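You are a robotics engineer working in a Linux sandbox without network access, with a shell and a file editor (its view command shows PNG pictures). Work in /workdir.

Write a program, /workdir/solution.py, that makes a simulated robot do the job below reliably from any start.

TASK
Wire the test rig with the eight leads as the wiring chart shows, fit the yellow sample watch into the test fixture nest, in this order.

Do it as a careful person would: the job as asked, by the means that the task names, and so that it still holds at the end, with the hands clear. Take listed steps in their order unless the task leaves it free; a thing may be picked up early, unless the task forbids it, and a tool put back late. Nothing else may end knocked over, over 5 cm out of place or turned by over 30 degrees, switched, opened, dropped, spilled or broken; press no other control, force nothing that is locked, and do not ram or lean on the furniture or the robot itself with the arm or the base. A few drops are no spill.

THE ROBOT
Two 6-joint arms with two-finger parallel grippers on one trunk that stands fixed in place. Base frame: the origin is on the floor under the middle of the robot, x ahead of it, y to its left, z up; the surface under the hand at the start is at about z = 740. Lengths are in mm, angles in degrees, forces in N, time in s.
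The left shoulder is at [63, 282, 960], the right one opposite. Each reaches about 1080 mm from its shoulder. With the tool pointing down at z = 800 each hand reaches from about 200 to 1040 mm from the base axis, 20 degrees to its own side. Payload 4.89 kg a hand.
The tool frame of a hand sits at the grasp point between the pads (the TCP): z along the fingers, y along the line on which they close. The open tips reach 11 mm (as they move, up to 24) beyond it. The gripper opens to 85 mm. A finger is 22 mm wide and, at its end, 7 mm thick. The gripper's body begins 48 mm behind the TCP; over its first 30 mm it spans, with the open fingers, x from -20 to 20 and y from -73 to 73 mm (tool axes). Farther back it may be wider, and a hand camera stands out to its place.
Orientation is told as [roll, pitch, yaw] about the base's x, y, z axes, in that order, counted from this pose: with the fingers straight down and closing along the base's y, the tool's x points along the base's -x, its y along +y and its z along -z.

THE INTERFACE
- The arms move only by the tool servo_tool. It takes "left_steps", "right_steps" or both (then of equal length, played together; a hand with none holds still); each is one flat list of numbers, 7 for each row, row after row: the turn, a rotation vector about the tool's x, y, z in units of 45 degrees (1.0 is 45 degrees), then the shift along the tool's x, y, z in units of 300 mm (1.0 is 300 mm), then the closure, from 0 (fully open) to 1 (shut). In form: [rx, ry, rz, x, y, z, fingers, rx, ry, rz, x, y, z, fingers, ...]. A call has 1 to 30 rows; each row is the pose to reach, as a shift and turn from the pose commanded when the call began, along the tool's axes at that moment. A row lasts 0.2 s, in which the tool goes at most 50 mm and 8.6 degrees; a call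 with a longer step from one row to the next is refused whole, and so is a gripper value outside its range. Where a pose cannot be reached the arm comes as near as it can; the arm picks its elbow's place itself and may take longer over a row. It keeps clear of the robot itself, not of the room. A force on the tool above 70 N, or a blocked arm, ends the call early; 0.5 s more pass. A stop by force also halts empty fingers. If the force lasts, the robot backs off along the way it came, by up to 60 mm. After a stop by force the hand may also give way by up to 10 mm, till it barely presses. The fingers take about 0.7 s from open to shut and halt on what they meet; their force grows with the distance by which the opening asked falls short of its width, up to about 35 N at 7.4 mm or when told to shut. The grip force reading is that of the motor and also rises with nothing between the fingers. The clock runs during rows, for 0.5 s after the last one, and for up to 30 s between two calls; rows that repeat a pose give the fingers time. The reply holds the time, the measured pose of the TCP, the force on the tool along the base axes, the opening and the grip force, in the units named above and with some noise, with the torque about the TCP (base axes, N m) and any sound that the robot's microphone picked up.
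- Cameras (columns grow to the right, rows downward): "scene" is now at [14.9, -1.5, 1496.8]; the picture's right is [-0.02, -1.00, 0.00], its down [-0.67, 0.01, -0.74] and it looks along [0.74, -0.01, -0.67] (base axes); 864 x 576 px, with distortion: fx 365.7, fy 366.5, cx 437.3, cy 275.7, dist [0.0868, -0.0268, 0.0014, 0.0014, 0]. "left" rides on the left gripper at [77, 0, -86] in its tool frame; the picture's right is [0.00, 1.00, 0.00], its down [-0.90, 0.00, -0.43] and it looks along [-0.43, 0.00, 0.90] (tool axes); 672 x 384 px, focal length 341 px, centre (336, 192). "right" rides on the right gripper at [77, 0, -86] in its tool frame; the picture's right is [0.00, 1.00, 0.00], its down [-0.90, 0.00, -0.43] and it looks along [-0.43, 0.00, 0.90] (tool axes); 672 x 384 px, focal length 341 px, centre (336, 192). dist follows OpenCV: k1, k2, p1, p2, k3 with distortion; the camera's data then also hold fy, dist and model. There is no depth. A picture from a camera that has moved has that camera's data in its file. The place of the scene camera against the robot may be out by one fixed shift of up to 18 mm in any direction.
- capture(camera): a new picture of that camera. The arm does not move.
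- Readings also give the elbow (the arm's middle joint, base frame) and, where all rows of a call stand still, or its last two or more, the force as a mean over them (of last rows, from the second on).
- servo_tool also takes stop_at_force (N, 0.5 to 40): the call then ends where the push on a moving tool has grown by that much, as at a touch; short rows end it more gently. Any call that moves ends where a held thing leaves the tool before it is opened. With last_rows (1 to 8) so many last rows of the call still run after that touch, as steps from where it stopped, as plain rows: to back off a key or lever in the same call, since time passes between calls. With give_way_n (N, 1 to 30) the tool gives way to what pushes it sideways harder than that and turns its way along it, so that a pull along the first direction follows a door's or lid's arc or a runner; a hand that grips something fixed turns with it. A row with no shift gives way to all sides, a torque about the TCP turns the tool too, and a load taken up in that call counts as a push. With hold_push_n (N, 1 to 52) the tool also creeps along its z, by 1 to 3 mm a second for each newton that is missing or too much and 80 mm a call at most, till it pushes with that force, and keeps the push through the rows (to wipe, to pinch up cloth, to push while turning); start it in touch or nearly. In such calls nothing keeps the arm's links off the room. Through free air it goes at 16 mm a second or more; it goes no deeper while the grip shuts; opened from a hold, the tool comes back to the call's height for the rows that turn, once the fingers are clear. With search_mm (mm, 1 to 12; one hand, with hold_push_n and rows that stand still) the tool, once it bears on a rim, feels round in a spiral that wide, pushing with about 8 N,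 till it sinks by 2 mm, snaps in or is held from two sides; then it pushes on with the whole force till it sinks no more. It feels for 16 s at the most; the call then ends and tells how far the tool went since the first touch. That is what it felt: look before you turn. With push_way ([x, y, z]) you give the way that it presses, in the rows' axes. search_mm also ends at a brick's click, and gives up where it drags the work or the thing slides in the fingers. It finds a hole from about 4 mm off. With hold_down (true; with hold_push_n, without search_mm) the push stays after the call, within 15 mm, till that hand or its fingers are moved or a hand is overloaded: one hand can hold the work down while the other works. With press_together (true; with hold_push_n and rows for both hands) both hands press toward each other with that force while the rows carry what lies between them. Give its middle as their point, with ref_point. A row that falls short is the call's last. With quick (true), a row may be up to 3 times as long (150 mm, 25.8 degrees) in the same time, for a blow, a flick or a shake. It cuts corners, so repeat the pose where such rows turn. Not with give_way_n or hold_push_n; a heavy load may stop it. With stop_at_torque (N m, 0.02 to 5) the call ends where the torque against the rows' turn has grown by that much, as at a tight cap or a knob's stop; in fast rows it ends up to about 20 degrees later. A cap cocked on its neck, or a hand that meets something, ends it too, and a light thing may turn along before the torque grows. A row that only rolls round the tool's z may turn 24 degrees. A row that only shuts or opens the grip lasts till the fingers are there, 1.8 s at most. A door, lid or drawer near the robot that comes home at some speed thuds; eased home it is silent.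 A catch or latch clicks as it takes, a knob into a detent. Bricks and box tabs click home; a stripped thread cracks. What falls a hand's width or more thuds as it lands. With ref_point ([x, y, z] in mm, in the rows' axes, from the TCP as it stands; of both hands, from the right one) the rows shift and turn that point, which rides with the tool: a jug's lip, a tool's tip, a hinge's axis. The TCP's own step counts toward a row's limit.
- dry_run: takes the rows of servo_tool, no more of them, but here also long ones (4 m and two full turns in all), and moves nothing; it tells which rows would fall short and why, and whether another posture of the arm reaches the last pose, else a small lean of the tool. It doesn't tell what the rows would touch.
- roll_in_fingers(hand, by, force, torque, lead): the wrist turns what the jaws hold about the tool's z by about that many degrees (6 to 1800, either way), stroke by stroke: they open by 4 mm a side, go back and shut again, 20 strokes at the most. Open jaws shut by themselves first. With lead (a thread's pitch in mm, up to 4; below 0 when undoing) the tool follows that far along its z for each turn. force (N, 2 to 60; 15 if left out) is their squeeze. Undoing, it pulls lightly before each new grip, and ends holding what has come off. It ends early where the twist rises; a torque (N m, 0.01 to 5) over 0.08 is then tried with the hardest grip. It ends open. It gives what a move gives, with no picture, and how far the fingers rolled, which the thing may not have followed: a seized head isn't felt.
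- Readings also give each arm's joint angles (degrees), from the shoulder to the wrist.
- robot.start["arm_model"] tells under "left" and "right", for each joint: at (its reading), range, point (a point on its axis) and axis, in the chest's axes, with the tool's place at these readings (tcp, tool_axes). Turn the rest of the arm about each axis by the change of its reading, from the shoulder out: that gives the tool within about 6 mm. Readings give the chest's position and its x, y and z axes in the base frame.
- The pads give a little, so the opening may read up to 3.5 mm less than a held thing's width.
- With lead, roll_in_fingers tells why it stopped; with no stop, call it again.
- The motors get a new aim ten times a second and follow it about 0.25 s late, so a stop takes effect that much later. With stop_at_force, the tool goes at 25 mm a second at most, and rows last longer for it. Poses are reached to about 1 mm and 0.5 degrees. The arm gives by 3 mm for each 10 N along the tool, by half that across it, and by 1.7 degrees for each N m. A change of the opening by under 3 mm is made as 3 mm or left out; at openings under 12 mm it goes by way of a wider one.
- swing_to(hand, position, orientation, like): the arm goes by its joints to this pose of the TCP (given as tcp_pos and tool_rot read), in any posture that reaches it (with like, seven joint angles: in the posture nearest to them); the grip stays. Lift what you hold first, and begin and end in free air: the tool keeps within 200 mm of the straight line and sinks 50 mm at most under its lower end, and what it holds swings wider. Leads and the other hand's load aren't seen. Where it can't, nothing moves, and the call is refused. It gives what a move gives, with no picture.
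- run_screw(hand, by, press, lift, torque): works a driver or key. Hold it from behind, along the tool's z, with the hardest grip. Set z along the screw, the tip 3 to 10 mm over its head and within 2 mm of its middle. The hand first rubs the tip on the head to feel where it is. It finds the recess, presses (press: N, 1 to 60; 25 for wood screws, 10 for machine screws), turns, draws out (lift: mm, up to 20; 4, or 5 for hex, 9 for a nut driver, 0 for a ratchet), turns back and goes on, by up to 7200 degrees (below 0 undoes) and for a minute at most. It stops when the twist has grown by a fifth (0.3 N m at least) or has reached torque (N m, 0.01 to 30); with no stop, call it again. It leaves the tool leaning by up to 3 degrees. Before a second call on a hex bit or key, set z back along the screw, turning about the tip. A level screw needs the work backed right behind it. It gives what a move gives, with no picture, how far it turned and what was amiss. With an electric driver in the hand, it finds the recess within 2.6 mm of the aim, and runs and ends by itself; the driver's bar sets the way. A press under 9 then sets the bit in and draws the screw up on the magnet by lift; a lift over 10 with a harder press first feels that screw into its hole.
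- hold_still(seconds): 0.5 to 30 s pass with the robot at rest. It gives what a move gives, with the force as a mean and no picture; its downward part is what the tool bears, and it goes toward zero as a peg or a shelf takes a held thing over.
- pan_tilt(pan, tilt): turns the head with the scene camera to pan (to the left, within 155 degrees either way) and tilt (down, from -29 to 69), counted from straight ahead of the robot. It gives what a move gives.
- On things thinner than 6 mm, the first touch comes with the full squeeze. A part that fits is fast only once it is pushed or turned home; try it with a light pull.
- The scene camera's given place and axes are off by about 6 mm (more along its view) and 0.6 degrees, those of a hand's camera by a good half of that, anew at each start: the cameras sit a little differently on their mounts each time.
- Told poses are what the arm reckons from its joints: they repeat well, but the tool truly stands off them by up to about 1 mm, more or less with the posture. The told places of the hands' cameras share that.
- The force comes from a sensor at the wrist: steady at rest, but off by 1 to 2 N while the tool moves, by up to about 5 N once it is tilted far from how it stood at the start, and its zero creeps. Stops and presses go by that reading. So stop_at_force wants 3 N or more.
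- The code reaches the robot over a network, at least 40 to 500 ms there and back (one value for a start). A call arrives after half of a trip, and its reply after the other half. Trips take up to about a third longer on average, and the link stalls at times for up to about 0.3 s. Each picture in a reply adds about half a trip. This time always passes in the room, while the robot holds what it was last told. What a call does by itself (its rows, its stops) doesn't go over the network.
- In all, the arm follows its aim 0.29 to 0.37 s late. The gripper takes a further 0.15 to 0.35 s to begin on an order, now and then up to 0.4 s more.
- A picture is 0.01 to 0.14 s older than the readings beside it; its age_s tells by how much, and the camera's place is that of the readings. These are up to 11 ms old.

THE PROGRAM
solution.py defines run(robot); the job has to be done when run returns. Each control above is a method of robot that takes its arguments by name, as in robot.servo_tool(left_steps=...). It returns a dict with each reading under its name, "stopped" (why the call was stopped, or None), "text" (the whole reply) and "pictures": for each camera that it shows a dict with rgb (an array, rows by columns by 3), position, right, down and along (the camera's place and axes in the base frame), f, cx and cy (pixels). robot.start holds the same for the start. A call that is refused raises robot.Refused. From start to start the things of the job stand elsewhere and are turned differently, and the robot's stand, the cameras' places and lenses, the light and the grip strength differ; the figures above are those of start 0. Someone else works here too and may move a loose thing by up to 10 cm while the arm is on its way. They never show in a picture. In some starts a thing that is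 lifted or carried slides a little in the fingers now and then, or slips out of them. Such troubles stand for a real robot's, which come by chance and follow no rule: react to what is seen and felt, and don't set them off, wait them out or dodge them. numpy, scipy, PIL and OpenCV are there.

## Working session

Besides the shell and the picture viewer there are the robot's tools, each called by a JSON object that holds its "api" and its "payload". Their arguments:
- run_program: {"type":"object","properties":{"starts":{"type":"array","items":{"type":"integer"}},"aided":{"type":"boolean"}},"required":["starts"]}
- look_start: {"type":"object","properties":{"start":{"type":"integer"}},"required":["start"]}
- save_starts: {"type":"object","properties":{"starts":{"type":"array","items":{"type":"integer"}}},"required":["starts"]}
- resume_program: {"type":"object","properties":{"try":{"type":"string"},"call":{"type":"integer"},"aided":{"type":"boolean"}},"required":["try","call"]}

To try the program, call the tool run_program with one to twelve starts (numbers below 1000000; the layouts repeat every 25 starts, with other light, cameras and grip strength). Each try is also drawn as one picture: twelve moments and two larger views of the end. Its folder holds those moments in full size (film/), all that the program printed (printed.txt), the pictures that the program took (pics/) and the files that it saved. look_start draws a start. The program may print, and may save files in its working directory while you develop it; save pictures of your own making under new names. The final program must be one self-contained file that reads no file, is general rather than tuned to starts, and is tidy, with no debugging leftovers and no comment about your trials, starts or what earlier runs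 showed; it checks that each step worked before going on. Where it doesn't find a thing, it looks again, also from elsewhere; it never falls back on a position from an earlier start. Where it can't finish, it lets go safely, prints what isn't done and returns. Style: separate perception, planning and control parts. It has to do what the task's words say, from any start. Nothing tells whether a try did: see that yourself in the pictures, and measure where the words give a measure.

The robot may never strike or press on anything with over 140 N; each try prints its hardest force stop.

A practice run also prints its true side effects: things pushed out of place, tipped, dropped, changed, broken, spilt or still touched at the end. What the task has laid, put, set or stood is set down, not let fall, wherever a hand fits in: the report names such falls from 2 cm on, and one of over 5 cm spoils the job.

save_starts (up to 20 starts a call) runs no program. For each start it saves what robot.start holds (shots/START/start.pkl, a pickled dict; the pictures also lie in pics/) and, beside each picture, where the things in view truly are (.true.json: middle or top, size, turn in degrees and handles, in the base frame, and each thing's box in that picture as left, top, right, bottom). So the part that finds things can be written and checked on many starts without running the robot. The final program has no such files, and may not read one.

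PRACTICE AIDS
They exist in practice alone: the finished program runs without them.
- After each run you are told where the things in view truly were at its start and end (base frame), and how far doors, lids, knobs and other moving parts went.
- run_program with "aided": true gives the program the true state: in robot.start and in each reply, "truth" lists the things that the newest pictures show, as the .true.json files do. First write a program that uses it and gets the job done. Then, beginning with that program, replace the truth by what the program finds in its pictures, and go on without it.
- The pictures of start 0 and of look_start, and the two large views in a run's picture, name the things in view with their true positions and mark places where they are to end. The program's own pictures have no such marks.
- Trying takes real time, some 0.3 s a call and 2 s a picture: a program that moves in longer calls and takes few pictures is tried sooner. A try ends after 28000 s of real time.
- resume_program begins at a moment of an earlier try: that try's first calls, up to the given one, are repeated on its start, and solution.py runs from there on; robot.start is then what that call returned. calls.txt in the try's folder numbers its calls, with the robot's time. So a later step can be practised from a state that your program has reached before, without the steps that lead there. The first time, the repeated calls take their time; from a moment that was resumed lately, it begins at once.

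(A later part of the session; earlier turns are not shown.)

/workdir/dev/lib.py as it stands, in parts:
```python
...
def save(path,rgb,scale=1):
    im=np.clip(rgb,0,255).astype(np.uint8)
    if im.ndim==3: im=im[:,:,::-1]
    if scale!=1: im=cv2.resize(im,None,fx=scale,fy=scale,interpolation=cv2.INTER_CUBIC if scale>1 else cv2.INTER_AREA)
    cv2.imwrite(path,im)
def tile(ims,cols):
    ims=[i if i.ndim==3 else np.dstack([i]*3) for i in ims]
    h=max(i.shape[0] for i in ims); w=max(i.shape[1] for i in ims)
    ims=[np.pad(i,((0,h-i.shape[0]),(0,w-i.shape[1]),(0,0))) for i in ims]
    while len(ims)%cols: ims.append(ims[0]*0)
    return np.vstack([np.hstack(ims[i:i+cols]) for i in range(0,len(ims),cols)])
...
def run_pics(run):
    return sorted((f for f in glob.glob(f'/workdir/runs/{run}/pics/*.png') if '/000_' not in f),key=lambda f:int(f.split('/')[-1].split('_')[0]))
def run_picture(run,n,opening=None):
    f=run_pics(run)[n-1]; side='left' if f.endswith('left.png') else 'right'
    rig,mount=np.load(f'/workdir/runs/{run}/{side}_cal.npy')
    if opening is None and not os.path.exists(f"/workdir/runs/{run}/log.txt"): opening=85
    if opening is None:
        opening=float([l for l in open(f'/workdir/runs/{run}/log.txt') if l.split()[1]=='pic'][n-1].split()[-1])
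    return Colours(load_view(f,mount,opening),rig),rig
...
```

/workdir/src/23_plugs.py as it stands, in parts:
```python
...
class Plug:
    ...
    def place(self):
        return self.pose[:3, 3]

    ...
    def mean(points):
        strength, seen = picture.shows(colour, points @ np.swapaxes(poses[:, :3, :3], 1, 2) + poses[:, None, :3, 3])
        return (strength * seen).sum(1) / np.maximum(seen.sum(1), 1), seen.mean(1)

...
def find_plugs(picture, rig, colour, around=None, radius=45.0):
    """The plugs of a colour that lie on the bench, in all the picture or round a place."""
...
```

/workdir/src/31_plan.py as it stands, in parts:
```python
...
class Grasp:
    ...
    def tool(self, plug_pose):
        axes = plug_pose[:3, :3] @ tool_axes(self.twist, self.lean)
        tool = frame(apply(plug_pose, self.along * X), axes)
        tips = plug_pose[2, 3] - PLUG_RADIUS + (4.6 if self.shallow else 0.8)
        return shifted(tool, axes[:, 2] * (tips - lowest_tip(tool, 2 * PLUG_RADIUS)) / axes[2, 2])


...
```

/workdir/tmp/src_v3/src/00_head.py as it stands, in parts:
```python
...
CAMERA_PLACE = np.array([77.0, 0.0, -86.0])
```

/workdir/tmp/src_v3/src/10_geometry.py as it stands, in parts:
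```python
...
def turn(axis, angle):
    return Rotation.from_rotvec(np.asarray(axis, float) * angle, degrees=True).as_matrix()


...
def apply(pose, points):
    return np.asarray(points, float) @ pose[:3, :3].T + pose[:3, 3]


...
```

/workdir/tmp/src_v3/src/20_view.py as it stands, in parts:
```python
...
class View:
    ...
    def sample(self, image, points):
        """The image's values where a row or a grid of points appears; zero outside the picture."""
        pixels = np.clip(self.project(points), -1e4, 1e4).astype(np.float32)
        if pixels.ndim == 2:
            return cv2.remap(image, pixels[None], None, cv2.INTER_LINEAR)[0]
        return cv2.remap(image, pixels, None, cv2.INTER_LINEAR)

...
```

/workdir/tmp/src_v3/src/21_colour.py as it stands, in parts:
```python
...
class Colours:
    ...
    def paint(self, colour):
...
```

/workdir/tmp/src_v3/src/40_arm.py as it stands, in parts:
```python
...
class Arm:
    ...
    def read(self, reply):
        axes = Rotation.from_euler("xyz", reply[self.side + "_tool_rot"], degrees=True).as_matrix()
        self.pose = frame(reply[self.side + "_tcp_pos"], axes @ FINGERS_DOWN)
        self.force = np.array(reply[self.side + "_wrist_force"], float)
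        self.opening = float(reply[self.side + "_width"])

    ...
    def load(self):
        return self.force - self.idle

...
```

View /workdir/tmp/strips.png

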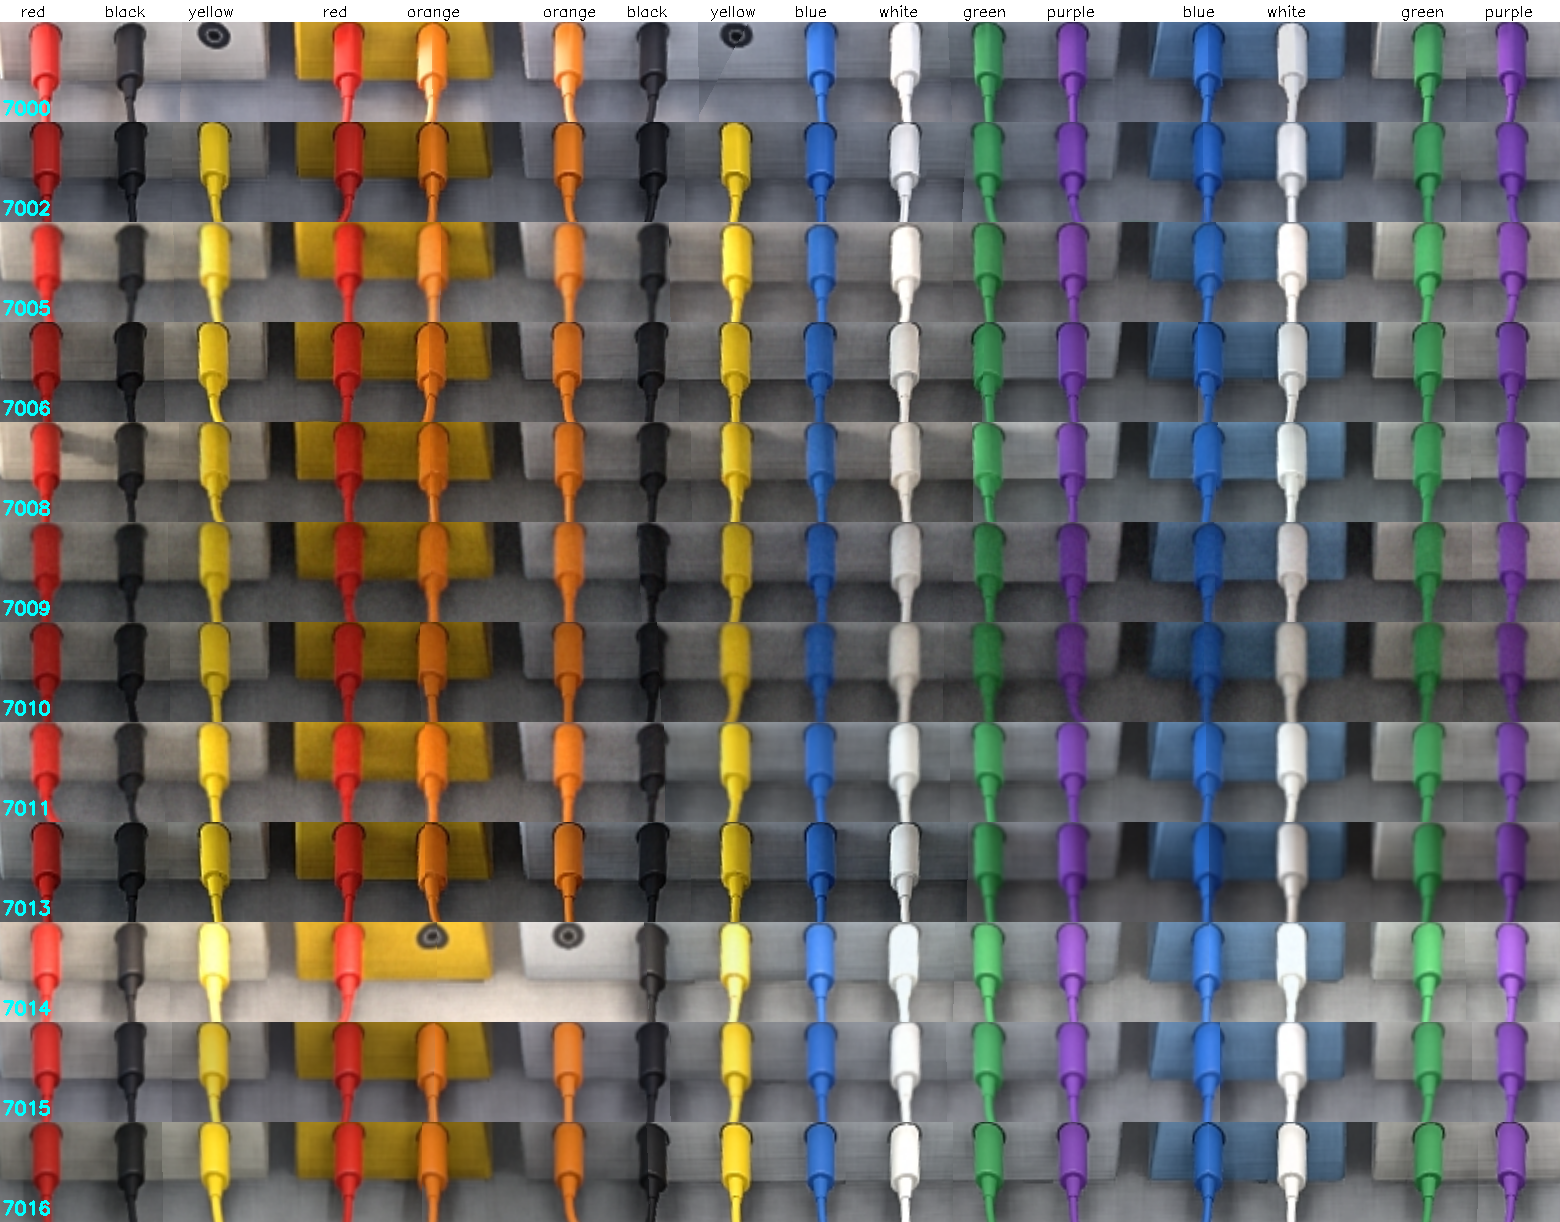

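```bash
cd /workdir && sed -n 1,170p src/21_colour.py && cat > tmp/t.py <<'E'
exec(open('/workdir/dev/lib.py').read())
ims=[]
for run,n,colour in (('048_start7000',105,'orange'),('048_start7000',151,'yellow'),('048_start7000',152,'yellow'),('048_start7014',41,'orange'),('048_start7014',47,'orange'),('048_start7014',124,'yellow')):
    p,rig=run_picture(run,n,45)
    spot=apply(p.view.tool,CAMERA_PLACE+165*(turn(Y,-11)@Z))
    F=find_plugs(p,rig,colour,spot,130); print(run,n,[(f.place.round(),round(f.heading),round(f.likeness,2)) for f in F])
    ims+=[p.view.rgb[150:,180:500],p.paint(colour)[150:,180:500]*255]
    print('  ',p.view.sample(p.view.rgb,spot+np.arange(-8,9,2)[:,None]*p.view.tool[:3,1]).round().astype(int).tolist())
save('tmp/m.png',tile(ims,4),1.4)
E
python3 tmp/t.py
```

```text
# ---------------------------------------------------------------------------
# Perception: colours and outlines
# ---------------------------------------------------------------------------

HUES = {  # from, to and the usual saturation, against the bench's grey
    "red": (-25.0, 13.5, 0.75), "orange": (13.5, 39.0, 0.65), "yellow": (39.0, 85.0, 0.68),
    "green": (95.0, 175.0, 0.46), "blue": (-175.0, -116.0, 0.58), "purple": (-116.0, -45.0, 0.45),
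}


def ramp(values, start, end):
    return np.clip((values - start) / (end - start), 0.0, 1.0).astype(np.float32)


class Colours:
    """How strongly each pixel of a view shows the colour of each lead."""

    def __init__(self, view, rig):
        self.view, self.scale = view, view.focal / (view.eye[2] - BENCH_HEIGHT)
        rows, columns = view.rgb.shape[:2]
        spots = view.at_height(grid(np.arange(rows), np.arange(columns))[..., ::-1], BENCH_HEIGHT)
        spots = apply(inverse(rig), spots)
        self.bench = (view.clear > 0.5) & (spots[..., 0] > BENCH_FRONT) & (spots[..., 0] < -4.0)
        self.bench &= np.abs(spots[..., 1]) < BENCH_HALF
        plain = self.bench if self.bench.mean() > 0.03 else view.clear > 0.5
        tint = np.median(view.rgb[plain], axis=0)
        smooth = cv2.GaussianBlur(view.rgb, (0, 0), 0.7) / tint
        red, green, blue = np.moveaxis(smooth, -1, 0)
        warm, cold = red - (green + blue) / 2, (green - blue) * 0.866
        self.hue = np.degrees(np.arctan2(cold, warm))
        self.saturation = np.hypot(warm, cold) / np.maximum(smooth.max(-1), 0.45)
        self.yellowness = np.minimum(red, green) - blue
        light = smooth.mean(-1)
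        level = self.bench_level(light, plain & (self.saturation < 0.15) & (light > 0.36))
        self.shade, self.darkness = light / level, -np.log(np.clip(smooth.max(-1) / level, 0.06, 1.1))
        self.brightest = np.clip(np.mean(250.0 / tint) / level, 1.12, 1.5)
        self.paints = {}

    def bench_level(self, light, plain):
        """The bench's brightness all over the picture, shadows included."""
        weight = plain[::4, ::4].astype(np.float32)
        small = light[::4, ::4]
        filling = (cv2.GaussianBlur(small * weight, (0, 0), 4) + 1e-4) / (cv2.GaussianBlur(weight, (0, 0), 4) + 1e-4)
        filled = np.clip(np.where(weight > 0, small, filling) * 128, 1, 255).astype(np.uint8)
        window = int(np.clip(5.5 * self.scale, 4, 20)) * 2 + 1
        level = cv2.GaussianBlur(cv2.medianBlur(filled, window).astype(np.float32), (0, 0), 1.5)
        return cv2.resize(level, light.shape[::-1]) / 128

    def paint(self, colour):
        if colour not in self.paints:
            neutral = ramp(self.saturation, 0.32, 0.18)
            if colour == "white":
                paint = ramp((self.shade - 1) / (self.brightest - 1), 0.15, 0.8) * neutral
            elif colour == "black":
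                size = int(2.5 * self.scale) * 2 + 1
                gloss = cv2.getStructuringElement(cv2.MORPH_ELLIPSE, (size, size))
                paint = cv2.morphologyEx(ramp(self.darkness, 0.25, 0.7), cv2.MORPH_CLOSE, gloss) * neutral
            else:
                start, end, usual = HUES[colour]
                paint = ramp(self.saturation, 0.2 * usual, 0.9 * usual)
                paint *= ramp(self.hue, start - 3, start + 3) * ramp(self.hue, end + 3, end - 3)
            self.paints[colour] = paint
        return self.paints[colour]

    def relief(self, colour):
        """An image that falls off at the edges of things of that colour."""
        if colour == "dark":
            return 1.0 - np.minimum(self.shade, 1.3)
        if colour == "not yellow":
            return -self.yellowness
        return self.darkness if colour == "black" else self.paint(colour)

    def shows(self, colour, points):
        """The colour's strength at some points, and whether each is in view."""
        return self.view.sample(self.paint(colour), points), self.view.sees(points)


def outline(view, pose, pieces):
    """Points round a thing of convex pieces as a view shows it, with their outward directions.

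    The points are in the thing's frame, the directions in the picture.
    """
    shadows = [view.project(apply(pose, piece)).astype(np.float32) for piece in pieces]
    hulls = [cv2.convexHull(shadow, returnPoints=False).ravel() for shadow in shadows]
    points, outward = [], []
    for index, (piece, shadow, hull) in enumerate(zip(pieces, shadows, hulls)):
        ring = np.append(hull, hull[0])
        sides = np.diff(shadow[ring], axis=0)
        lengths = np.append(0.0, np.cumsum(np.linalg.norm(sides, axis=1)))
        places = np.linspace(0.0, lengths[-1], int(np.clip(lengths[-1] / 2, 12, 90)), endpoint=False)
        rim = np.column_stack([np.interp(places, lengths, piece[ring, axis]) for axis in range(3)])
        along = sides[np.searchsorted(lengths, places, "right") - 1]
        normals = along[:, ::-1] * [1, -1] / np.linalg.norm(along, axis=1, keepdims=True)
        beyond = view.project(apply(pose, rim)) + 1.5 * normals
        free = np.ones(len(rim), bool)
        for other in set(range(len(pieces))) - {index}:
            polygon = shadows[other][hulls[other]]
            free &= [cv2.pointPolygonTest(polygon, tuple(map(float, pixel)), True) < -0.5 for pixel in beyond]
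        points.append(rim[free])
        outward.append(normals[free])
    return np.concatenate(points), np.concatenate(outward)


def find_edges(paint, pixels, outward, reach):
    """Where the paint ends along each outward direction, and how sharply."""
    offsets = np.arange(-reach - 1.5, reach + 1.6, 0.5)
    lines = (pixels[:, None] + offsets[:, None] * outward[:, None]).astype(np.float32)
    profile = cv2.remap(paint, lines[..., 0], lines[..., 1], cv2.INTER_LINEAR)
    drop = np.maximum(profile[:, :-6] - profile[:, 6:], 0.0)
    offsets = offsets[3:-3]
    best = offsets[np.argmax(drop * np.exp(-0.5 * (offsets / reach) ** 2), axis=1)]
    weights = drop ** 3 * (np.abs(offsets - best[:, None]) <= 1.5) + 1e-9
    found = (weights * offsets).sum(1) / weights.sum(1)
    return pixels + found[:, None] * outward, weights.max(1) ** (1 / 3)


def search_outline(picture, colour, pieces, pose, shifts, angles):
    """The pose among some shifts and turns whose outline runs best along the colour's edges, and how well."""
    view, relief = picture.view, cv2.GaussianBlur(picture.relief(colour), (0, 0), 0.8)
    slopes = np.dstack([cv2.Sobel(relief, cv2.CV_32F, *order, scale=-0.125) for order in ((1, 0), (0, 1))])
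    slopes /= np.linalg.norm(slopes, axis=-1, keepdims=True) + 0.06
    best = (pose, 0.0)
    for angle in angles:
        turned = pose @ frame(axes=turn(Z, angle))
        points, outward = outline(view, turned, pieces)
        points = apply(turned, points) + (shifts @ pose[:3, :3].T)[:, None]
        agreement = np.maximum((view.sample(slopes, points) * outward).sum(-1), 0.0) ** 2
        seen = view.sees(points)
        scores = (agreement * seen).sum(1) / np.maximum(seen.sum(1), 0.7 * seen.shape[1])
        if scores.max() > best[1]:
            best = (shifted(turned, pose[:3, :3] @ shifts[scores.argmax()]), float(scores.max()))
    return best


def fit_outline(pictures, colour, pieces, pose, spread, reaches=(3.0, 2.0)):
    """Move a thing till its outline lies on the edges of its colour in some pictures.

    The spread tells how far it may shift and turn along its own axes. Returns the pose
    and the share of the outline in view that found an edge.
    """
    values, spread = np.zeros(7), np.append(spread, 0.5)
    for reach in reaches:
        marks = []
        for picture in pictures:
            view, placed = picture.view, pose @ small_frame(values)
            points, outward = outline(view, placed, pieces)
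            seen = view.sees(apply(placed, points))
            if seen.sum() >= 8:
                points, outward = points[seen], outward[seen]
                pixels = view.project(apply(placed, points))
                edges, sharpness = find_edges(picture.relief(colour), pixels, outward, reach)
                marks.append((view, points, outward, edges, ramp(sharpness, 0.08, 0.35)))
        if not marks:
            return pose, 0.0

        def misses(trial):
            moved = pose @ small_frame(trial)
            return np.concatenate([((view.project(apply(moved, points)) - edges) * outward).sum(1) + trial[6]
                                   for view, points, outward, edges, _ in marks])

        trust = np.concatenate([mark[4] for mark in marks])
        for _ in range(3):
            now = misses(values)
            slopes = np.column_stack([(misses(values + 0.01 * step) - now) / 0.01 for step in np.eye(7)])
            weights = trust / (1 + (now / (0.4 * reach)) ** 2) / 1.5 ** 2
            values = values - np.linalg.solve(slopes.T @ (slopes * weights[:, None]) + np.diag(spread ** -2.0),
                                              slopes.T @ (weights * now) + values / spread ** 2)
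    return pose @ small_frame(values), float(np.mean(trust * (np.abs(misses(values)) < 1.3)))
048_start7000 105 [(array([795., 175., 747.]), -178, np.float64(0.69))]
   [[129, 103, 100], [254, 235, 174], [255, 223, 166], [252, 197, 132], [255, 187, 129], [247, 138, 62], [229, 122, 38], [198, 112, 53], [106, 106, 119]]
048_start7000 151 [(array([676., 369., 748.]), 177, np.float64(0.67))]
   [[131, 118, 109], [255, 255, 231], [255, 255, 231], [255, 255, 205], [255, 255, 167], [251, 224, 79], [240, 201, 43], [217, 184, 57], [116, 118, 128]]
048_start7000 152 []
   [[199, 179, 153], [254, 254, 233], [255, 255, 232], [255, 255, 199], [255, 254, 157], [252, 219, 70], [254, 205, 35], [247, 199, 63], [114, 112, 125]]
048_start7014 41 []
   [[210, 195, 185], [223, 183, 162], [253, 182, 92], [255, 216, 149], [253, 233, 161], [254, 254, 198], [253, 220, 139], [255, 196, 100], [244, 164, 96]]
048_start7014 47 []
   [[214, 166, 138], [255, 179, 95], [255, 207, 145], [255, 226, 159], [255, 243, 183], [255, 208, 132], [255, 185, 97], [242, 169, 119], [215, 200, 189]]
048_start7014 124 [(array([672., 392., 746.]), -162, np.float64(0.92))]
   [[148, 135, 115], [253, 235, 63], [255, 255, 116], [252, 253, 123], [255, 255, 163], [254, 254, 131], [254, 254, 90], [252, 225, 67], [186, 172, 160]]
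```

View /workdir/tmp/m.png

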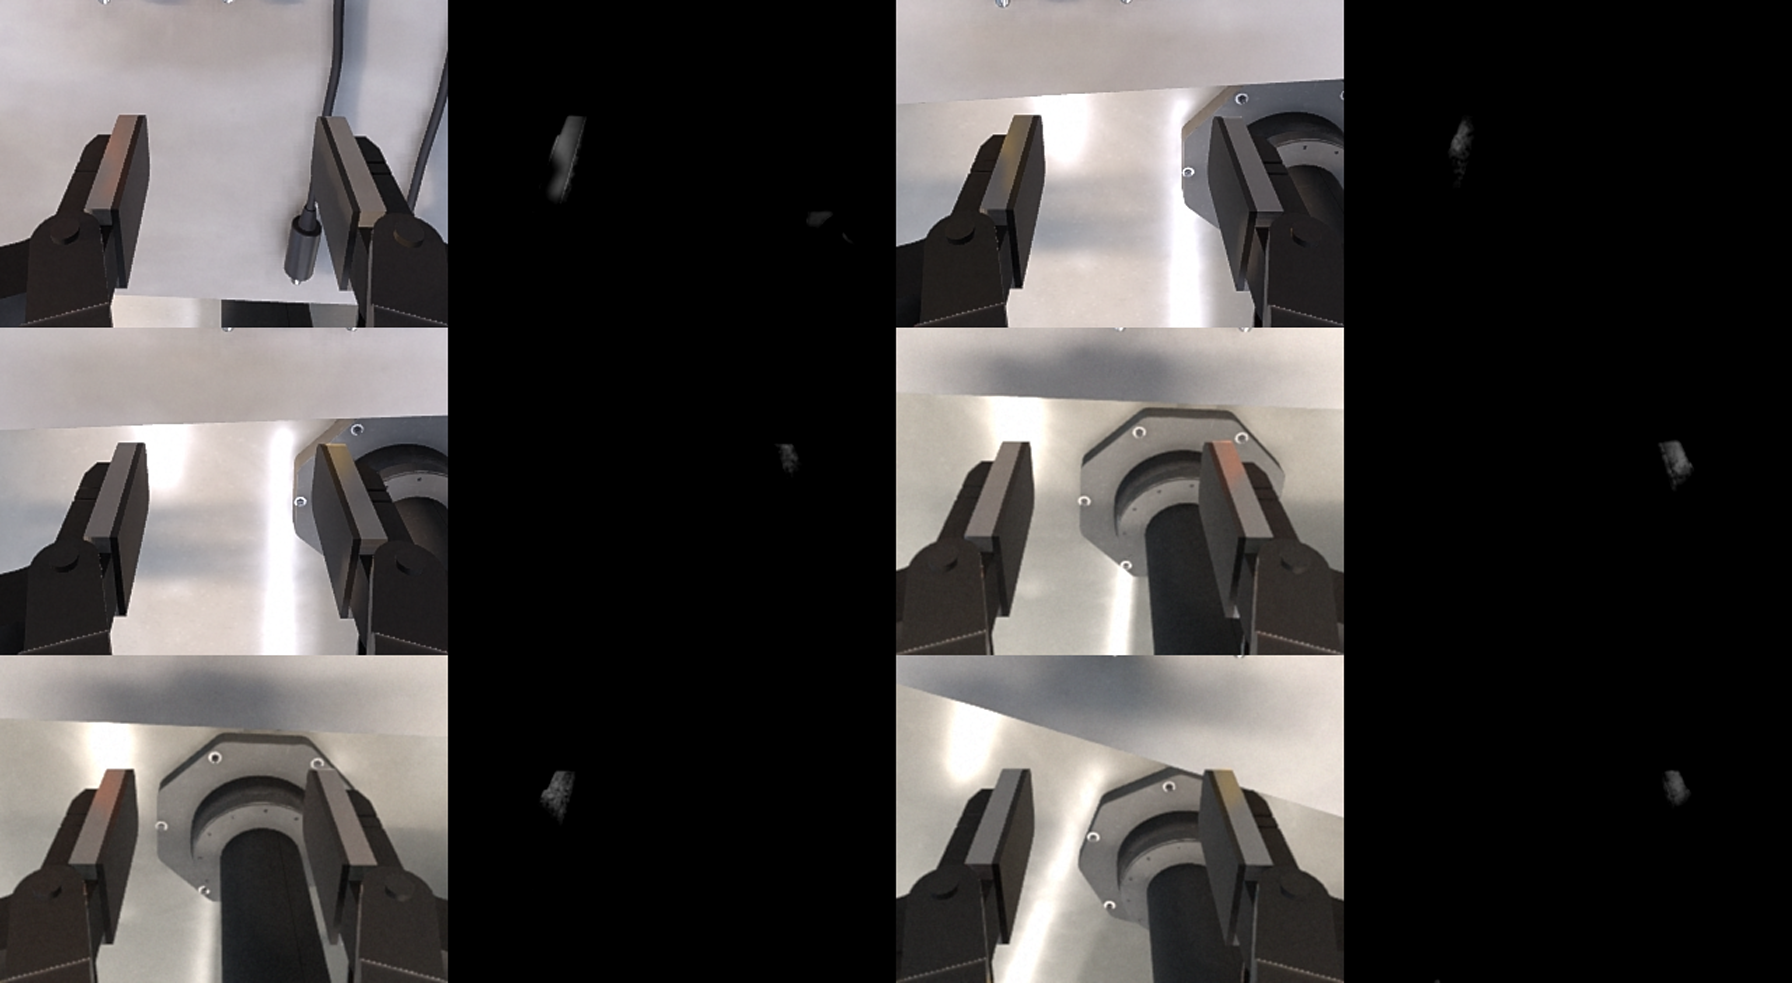

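```bash
cd /workdir && sed -i 's/\[150:,180:500\]/[:190,180:500]/g; s/^    print(.  .,p.view.sample.*$/    print("  tint",np.median(p.view.rgb[p.bench],axis=0))/' tmp/t.py && python3 tmp/t.py && cat src/20_view.py src/24_watch.py
```

```text
048_start7000 105 [(array([795., 175., 747.]), -178, np.float64(0.69))]
  tint [182. 177. 184.]
048_start7000 151 [(array([676., 369., 748.]), 177, np.float64(0.67))]
  tint [194. 189. 194.]
048_start7000 152 []
  tint [193. 188. 192.]
048_start7014 41 []
  tint [251. 238. 228.]
048_start7014 47 []
  tint [232. 220. 211.]
048_start7014 124 [(array([672., 392., 746.]), -162, np.float64(0.92))]
  tint [223. 214. 206.]

# ---------------------------------------------------------------------------
# Perception: pictures
# ---------------------------------------------------------------------------

class View:
    """A picture of a hand camera with the camera's corrected place."""

    def __init__(self, picture, mount, tool, opening):
        self.rgb = np.ascontiguousarray(picture["rgb"]).astype(np.float32)
        self.focal = float(picture["f"])
        self.centre = np.array([picture["cx"], picture["cy"]], float)
        axes = np.column_stack([picture["right"], picture["down"], picture["along"]])
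        self.told = frame(picture["position"], Rotation.from_matrix(axes).as_matrix())
        self.tool, self.opening = tool, opening
        self.remount(mount)

    def remount(self, mount):
        self.camera = self.told @ mount
        self.eye = self.camera[:3, 3]
        hidden = np.zeros(self.rgb.shape[:2], np.uint8)
        for piece in hand_pieces(self.opening)[:4]:
            corners = np.round(self.project(apply(self.tool, piece))).astype(np.int32)
            cv2.fillConvexPoly(hidden, cv2.convexHull(corners), 1)
        self.clear = 1.0 - cv2.dilate(hidden, np.ones((9, 9), np.uint8)).astype(np.float32)

    def project(self, points, camera=None):
        local = apply(inverse(self.camera if camera is None else camera), points)
        return self.centre + self.focal * local[..., :2] / np.maximum(local[..., 2:], 1.0)

    def rays(self, pixels):
        flat = (np.asarray(pixels, float) - self.centre) / self.focal
        return np.concatenate([flat, np.ones_like(flat[..., :1])], -1) @ self.camera[:3, :3].T

    def at_height(self, pixels, height):
        rays = self.rays(pixels)
        return self.eye + rays * (height - self.eye[2]) / np.minimum(rays[..., 2:], -1e-3)

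    def sample(self, image, points):
        """The image's values where a row or a grid of points appears; zero outside the picture."""
        pixels = np.clip(self.project(points), -1e4, 1e4).astype(np.float32)
        if pixels.ndim == 2:
            return cv2.remap(image, pixels[None], None, cv2.INTER_LINEAR)[0]
        return cv2.remap(image, pixels, None, cv2.INTER_LINEAR)

    def sees(self, points):
        return self.sample(self.clear, points) > 0.5

    def grey(self):
        return self.rgb.mean(2)


def peaks(response, least, spacing):
    """Indices of the local maxima above a level, the highest first."""
    tops = np.argwhere((response == ndimage.maximum_filter(response, spacing)) & (response > least))
    return tops[np.argsort(-response[tuple(tops.T)])]


def fine_peak(response):
    """The highest point of a map to a fraction of a cell, or None where it lies on the rim."""
    row, column = np.unravel_index(np.argmax(response), response.shape)
    if not (0 < row < response.shape[0] - 1 and 0 < column < response.shape[1] - 1):
        return None
    lines = (response[row - 1:row + 2, column], response[row, column - 1:column + 2])
    return np.array([row, column]) + [(a - c) / (2 * (a - 2 * b + c) - 1e-9) for a, b, c in lines]



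# ---------------------------------------------------------------------------
# Perception: the watch
# ---------------------------------------------------------------------------

def watch_rim(inset):
    """Points round the watch's top, set in from its edge."""
    angles = np.radians(np.arange(5.0, 360.0, 10.0))
    ways = np.column_stack([np.cos(angles), np.sin(angles), np.zeros(len(angles))])
    return np.sign(ways) * (WATCH_CASE / 2 - WATCH_CORNER) + ways * (WATCH_CORNER - inset)


GLASS_SHAPE = (watch_rim(WATCH_RIM),)
RIM_STEPS = [(round(8.5 * np.cos(angle)), round(8.5 * np.sin(angle))) for angle in np.radians(range(0, 360, 30))]
WATCH_TOPS = (WATCH_HEIGHT - SOCKET_HEIGHT, WATCH_HEIGHT + NEST[2])
WATCH_TILTS = [frame(2.5 * Z, turn(axis, angle)) for axis in (Y, X) for angle in (9.0, -9.0, 18.0, -18.0)]
WATCH_FACES = np.concatenate([  # points on the top and on the end of the case that a hand's camera sees
    flat_points(np.arange(-19.0, 23.0), np.arange(-18.0, 19.0)),
    grid([-WATCH_CASE[0] / 2], np.arange(-18.0, 19.0), np.arange(-13.0, 0.0)).reshape(-1, 3)])
NESTED = frame(NEST + WATCH_HEIGHT * Z)
BEFORE_NEST = frame([-210.0, 0.0, WATCH_TOPS[0]])


def watch_likeness(picture, poses):
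    """How well each pose explains a yellow rim round a glass, which is dark unless it mirrors something."""
    def mean(image, points):
        placed = points @ np.swapaxes(poses[:, :3, :3], 1, 2) + poses[:, None, :3, 3]
        return (picture.view.sample(image, placed) * picture.view.sample(picture.view.clear, placed)).mean(1)

    length, width = (WATCH_CASE[:2] - WATCH_RIM) / 2
    rim = np.concatenate([flat_points([-length, length], np.arange(-9, 10, 3)),
                          flat_points(np.arange(-12, 13, 3), [-width, width])])
    glass = flat_points(np.arange(-14, 15, 7), [-11, 0, 11])
    yellow = ramp(picture.paint("yellow"), 0.1, 0.6) * ramp(picture.darkness, 0.5, 0.1)
    return mean(yellow, rim) * mean((1.0 - yellow) * (0.85 + 0.15 * ramp(picture.darkness, 0.2, 0.6)), glass)


def fit_glass(picture, level):
    """The likeness and pose of a watch about a level pose; it may be tilted by something under it."""
    def fitted(start, spread):
        pose, edged = fit_outline([picture], "not yellow", GLASS_SHAPE, start, spread)
        return watch_likeness(picture, pose[None])[0] * edged, pose

    upright = fitted(level, [4.0, 4.0, 0.2, 0.1, 0.1, 10.0])
    if not 0.15 < upright[0] < 0.8:
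        return upright
    fits = [fitted(level @ tilt, [4.0, 4.0, 2.0, 4.0, 4.0, 10.0]) for tilt in WATCH_TILTS]
    tilted = max(fits, key=lambda fit: fit[0])
    return tilted if tilted[0] > upright[0] + 0.08 else upright


def find_watch(picture, rig):
    """The pose of the watch, which may stand on the bench or on the fixture, or None."""
    best = (0.5, None)
    plan = grid(np.arange(BENCH_FRONT, 150.0, 2.0), np.arange(-BENCH_HALF, BENCH_HALF, 2.0), [0.0])[:, :, 0]
    on_rig = (plan[..., 0] > 0.0) & (plan[..., 1] > BOXES[-1][0]) & (plan[..., 1] < BOXES[0][1])
    on_fixture = on_rig & (np.abs(plan[..., 1]) < BOXES[2][1])
    for top, possible in zip(WATCH_TOPS, (~on_rig, on_fixture)):
        cells = apply(rig, plan + top * Z)
        yellow, seen = picture.shows("yellow", cells)
        near = ndimage.maximum_filter(yellow * seen, 4)
        ring = np.mean([np.roll(near, step, (0, 1)) for step in RIM_STEPS], 0) - 2.0 * cv2.blur(yellow, (9, 9))
        for cell in peaks(cv2.blur(ring, (3, 3)) * possible, 0.45, 15)[:3]:
            seeds = cells[tuple(cell)] + flat_points(np.arange(-9.0, 9.1, 1.5), np.arange(-9.0, 9.1, 1.5))
            poses = np.array([frame(seed, turn(Z, heading)) for heading in range(0, 180, 10) for seed in seeds])
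            likeness, pose = fit_glass(picture, poses[np.argmax(watch_likeness(picture, poses))])
            if likeness > best[0] + (0.0 if best[1] is None else 0.2):
                best = (likeness, pose)
    if best[1] is not None: log("watch", round(best[0], 2), best[1][:3, 3])
    return best[1]


def place_watch(pictures, poses):
    """The watch's pose, height included, from its sightings out of two directions; None if they disagree."""
    crossings = [np.eye(3) - np.outer(ray, ray)
                 for ray in (unit(pose[:3, 3] - picture.view.eye) for picture, pose in zip(pictures, poses))]
    middle = np.linalg.solve(sum(crossings), sum(crossing @ pose[:3, 3] for crossing, pose in zip(crossings, poses)))
    pose, edged = fit_outline(pictures, "not yellow", GLASS_SHAPE, frame(middle, poses[-1][:3, :3]),
                              [3.0, 3.0, 3.0, 6.0, 6.0, 10.0])
    log(" tilt", pose[2, :2] * 57.3, round(edged, 2))
    if edged < 0.7:
        return None
    level = pose[2, 2] > np.cos(np.radians(3.5))
    return frame(pose[:3, 3], turn(Z, heading_of(pose[:3, 0]))) if level else pose


def watch_slide(taken, now, grip):
    """How the held watch has clearly slid and pitched between two pictures, as a pose in its former frame."""
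    def pattern(picture, poses, blur):
        yellow = cv2.GaussianBlur(picture.paint("yellow"), (0, 0), blur)
        points = WATCH_FACES @ np.swapaxes(poses[:, :3, :3], 1, 2) + poses[:, None, :3, 3]
        values = picture.view.sample(yellow, apply(picture.view.tool @ grip, points))
        values -= values.mean(1, keepdims=True)
        return values / (np.linalg.norm(values, axis=1, keepdims=True) + 1e-6)

    best, match = np.eye(4), 0.0
    for step, count in ((2.0, 6), (0.7, 4), (0.25, 4)):
        steps = step * np.arange(-count, count + 1)
        pitches = [turn(Y, 2.0 * angle) for angle in steps]
        poses = best @ np.array([frame([x, 0.0, z], pitch) for x in steps for z in steps for pitch in pitches])
        matches = pattern(now, poses, 0.7 + step) @ pattern(taken, np.eye(4)[None], 0.7 + step)[0]
        best, match = poses[np.argmax(matches)], matches.max()
    log(" watch held", best[:3, 3], "pitch", round(turn_between(np.eye(4), best)[1], 1), round(match, 2))
    moved = np.linalg.norm(best[:3, 3]) > 1.6 or best[2, 2] < np.cos(np.radians(2.0))
    return best if moved and match > 0.7 else np.eye(4)
```

View /workdir/tmp/m.png

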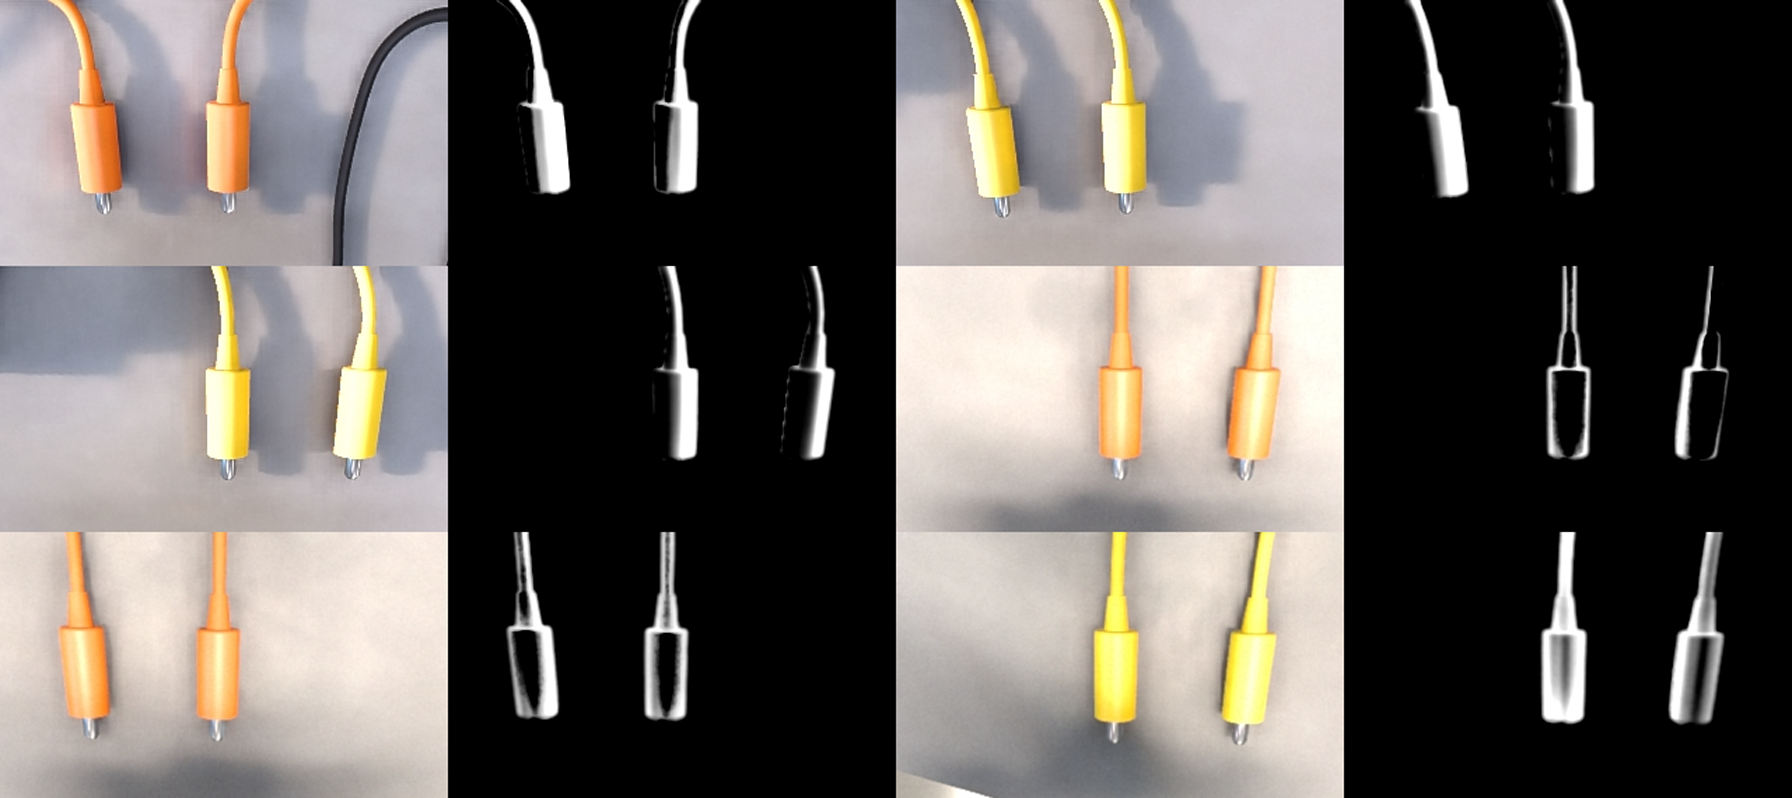

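```bash
cd /workdir && cp -r src tmp/src_v4 && cat > dev/mkset.py <<'E'
# pairs of close pictures (look, hover) of plugs from the logged runs -> tmp/set.pkl
exec(open('/workdir/dev/lib.py').read())
import re
out=[]
for f in sorted(glob.glob('/workdir/runs/0[23]*/log.txt')):
    run=os.path.basename(os.path.dirname(f)); L=open(f).read().splitlines(); R=run_pics(run)
    if sum(l.split()[1]=='pic' for l in L)!=len(R) or not os.path.exists(f'/workdir/runs/{run}/left_cal.npy'): continue
    n=0
    for i,l in enumerate(L):
        w=l.split()
        if w[1]=='pic': n+=1; opening=float(w[-1])
        if w[1]=='PLUG': colour=w[2]
        if w[1]=='seen': place=np.array(re.search(r'\[(.*?)\]',l).group(1).split(),float); heading=float(l.split(']')[1].split()[0])
        if w[1]=='fit':
            side='left' if R[n-1].endswith('left.png') else 'right'
            out.append(dict(run=run,n=n-1,colour=colour,place=place,heading=heading,fit=place+np.array(re.search(r'\[(.*?)\]',l).group(1).split(),float),files=R[n-2:n],opening=opening,cal=np.load(f'/workdir/runs/{run}/{side}_cal.npy')))
pickle.dump(out,open('/workdir/tmp/set.pkl','wb')); print(len(out))
E
python3 dev/mkset.py
cat > dev/levels.py <<'E'
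# how bright, how sunny and how tinted the start pictures are
import glob,cv2,numpy as np,sys
rows={}
for d in glob.glob('/workdir/runs/*_start*')+glob.glob('/workdir/shots/*'):
    s=int(d.split('start')[-1].split('/')[-1])
    if s in rows: continue
    r=[]
    for side in ('left','right'):
        f=glob.glob(f'{d}/pics/000_{side}.png')
        if not f: break
        im=cv2.imread(f[0])[:,:,::-1].astype(np.float32); g=im.mean(2)
        grey=im[(im.max(2)-im.min(2)<0.3*g)&(g>50)&(g<240)]; t=np.median(grey,0)
        r.append([np.median(g),100*(im.max(2)>=250).mean(),np.log(t[0]/t[2]),np.log(t[1]*2/(t[0]+t[2])),np.median(np.abs(g-cv2.GaussianBlur(g,(0,0),1))),np.percentile(np.abs(cv2.Laplacian(g,cv2.CV_32F)),99.5)/np.percentile(np.abs(cv2.Laplacian(cv2.GaussianBlur(g,(0,0),1.5),cv2.CV_32F)),99.5)])
    else: rows[s]=np.array(r)
S=np.array(list(rows)); A=np.array([rows[s] for s in S]); print(len(S))
for k,name in enumerate(('median','clipped%','warm','green','grain','sharp')):
    hi=np.argsort(-A[:,:,k].max(1))[:int(sys.argv[1])]; lo=np.argsort(A[:,:,k].min(1))[:int(sys.argv[1])]
    print(name,'mid %.2f'%np.median(A[:,:,k]),'\n  hi',' '.join(f'{S[i]}:{A[i,:,k].max():.2f}' for i in hi),'\n  lo',' '.join(f'{S[i]}:{A[i,:,k].min():.2f}' for i in lo))
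for s in sys.argv[2:]: print(s,rows[int(s)].round(2).tolist())
E
python3 dev/levels.py 8 7000 7014 7008; ls shots | wc -l; df -h /workdir | tail -1
```

```text
524
90
median mid 124.00 
  hi 7014:185.00 10:178.00 3007:177.00 5000:166.33 4023:164.00 6007:160.00 11:158.00 4005:156.33 
  lo 5006:83.67 2024:91.67 3008:91.67 7013:95.33 15:95.33 5:95.67 6001:99.33 7010:101.00
clipped% mid 0.22 
  hi 7014:11.36 10:7.43 6023:6.72 3007:6.48 1:6.45 11:6.41 18:5.84 3011:5.59 
  lo 7014:0.00 7008:0.00 3009:0.00 3012:0.00 3002:0.00 5007:0.00 4015:0.00 7015:0.00
warm mid -0.05 
  hi 12:0.17 4013:0.12 1:0.12 6004:0.08 3004:0.07 20:0.07 23:0.07 10:0.06 
  lo 4020:-0.26 6001:-0.24 5008:-0.21 5011:-0.20 3005:-0.20 5007:-0.19 24:-0.19 8:-0.19
green mid -0.01 
  hi 4020:0.04 4021:0.04 17:0.04 4013:0.03 5018:0.03 3010:0.03 5024:0.03 4014:0.02 
  lo 24:-0.04 8:-0.04 7:-0.04 2018:-0.04 4005:-0.03 14:-0.03 4016:-0.03 2:-0.03
grain mid 0.67 
  hi 5004:1.41 13:1.39 24:1.35 7009:1.34 6019:1.32 7011:1.31 7010:1.24 5011:1.22 
  lo 4014:0.39 7013:0.40 5006:0.40 7015:0.40 5002:0.41 3012:0.43 6001:0.43 7006:0.44
sharp mid 6.19 
  hi 5024:15.25 6007:15.14 4023:14.82 0:13.12 5012:12.85 2018:12.74 3008:12.62 4021:12.56 
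  lo 4014:2.88 6010:3.01 3012:3.09 5009:3.10 3009:3.18 4:3.20 5018:3.21 7010:3.23
7000 [[149.0, 2.39, -0.02, -0.02, 0.63, 8.87], [131.67, 0.0, 0.0, -0.02, 0.62, 9.54]]
7014 [[185.0, 11.36, 0.05, 0.01, 0.88, 4.97], [151.0, 0.0, 0.01, 0.01, 0.7, 6.69]]
7008 [[110.67, 0.0, -0.01, 0.0, 1.12, 6.47], [121.33, 0.84, -0.08, 0.02, 0.66, 6.65]]
25
/dev/vda        252G  6.4G   75G   8% /
```

{"api": "save_starts", "payload": {"starts": [8000,8001,8002,8003,8004,8005,8006,8007,8008,8009,8010,8011,8012,8013,8014,8015,8016,8017,8018,8019]}}

```text
shots/8000: start.pkl, pics/000_scene.true.json, pics/000_right.true.json, pics/000_left.true.json
shots/8001: start.pkl, pics/000_scene.true.json, pics/000_right.true.json, pics/000_left.true.json
shots/8002: start.pkl, pics/000_scene.true.json, pics/000_right.true.json, pics/000_left.true.json
shots/8003: start.pkl, pics/000_scene.true.json, pics/000_right.true.json, pics/000_left.true.json
shots/8004: start.pkl, pics/000_scene.true.json, pics/000_right.true.json, pics/000_left.true.json
shots/8005: start.pkl, pics/000_scene.true.json, pics/000_right.true.json, pics/000_left.true.json
shots/8006: start.pkl, pics/000_scene.true.json, pics/000_right.true.json, pics/000_left.true.json
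shots/8007: start.pkl, pics/000_scene.true.json, pics/000_right.true.json, pics/000_left.true.json
shots/8008: start.pkl, pics/000_scene.true.json, pics/000_right.true.json, pics/000_left.true.json
shots/8009: start.pkl, pics/000_scene.true.json, pics/000_right.true.json, pics/000_left.true.json
shots/8010: start.pkl, pics/000_scene.true.json, pics/000_right.true.json, pics/000_left.true.json
shots/8011: start.pkl, pics/000_scene.true.json, pics/000_right.true.json, pics/000_left.true.json
shots/8012: start.pkl, pics/000_scene.true.json, pics/000_right.true.json, pics/000_left.true.json
shots/8013: start.pkl, pics/000_scene.true.json, pics/000_right.true.json, pics/000_left.true.json
shots/8014: start.pkl, pics/000_scene.true.json, pics/000_right.true.json, pics/000_left.true.json
shots/8015: start.pkl, pics/000_scene.true.json, pics/000_right.true.json, pics/000_left.true.json
shots/8016: start.pkl, pics/000_scene.true.json, pics/000_right.true.json, pics/000_left.true.json
shots/8017: start.pkl, pics/000_scene.true.json, pics/000_right.true.json, pics/000_left.true.json
shots/8018: start.pkl, pics/000_scene.true.json, pics/000_right.true.json, pics/000_left.true.json
shots/8019: start.pkl, pics/000_scene.true.json, pics/000_right.true.json, pics/000_left.true.json
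```

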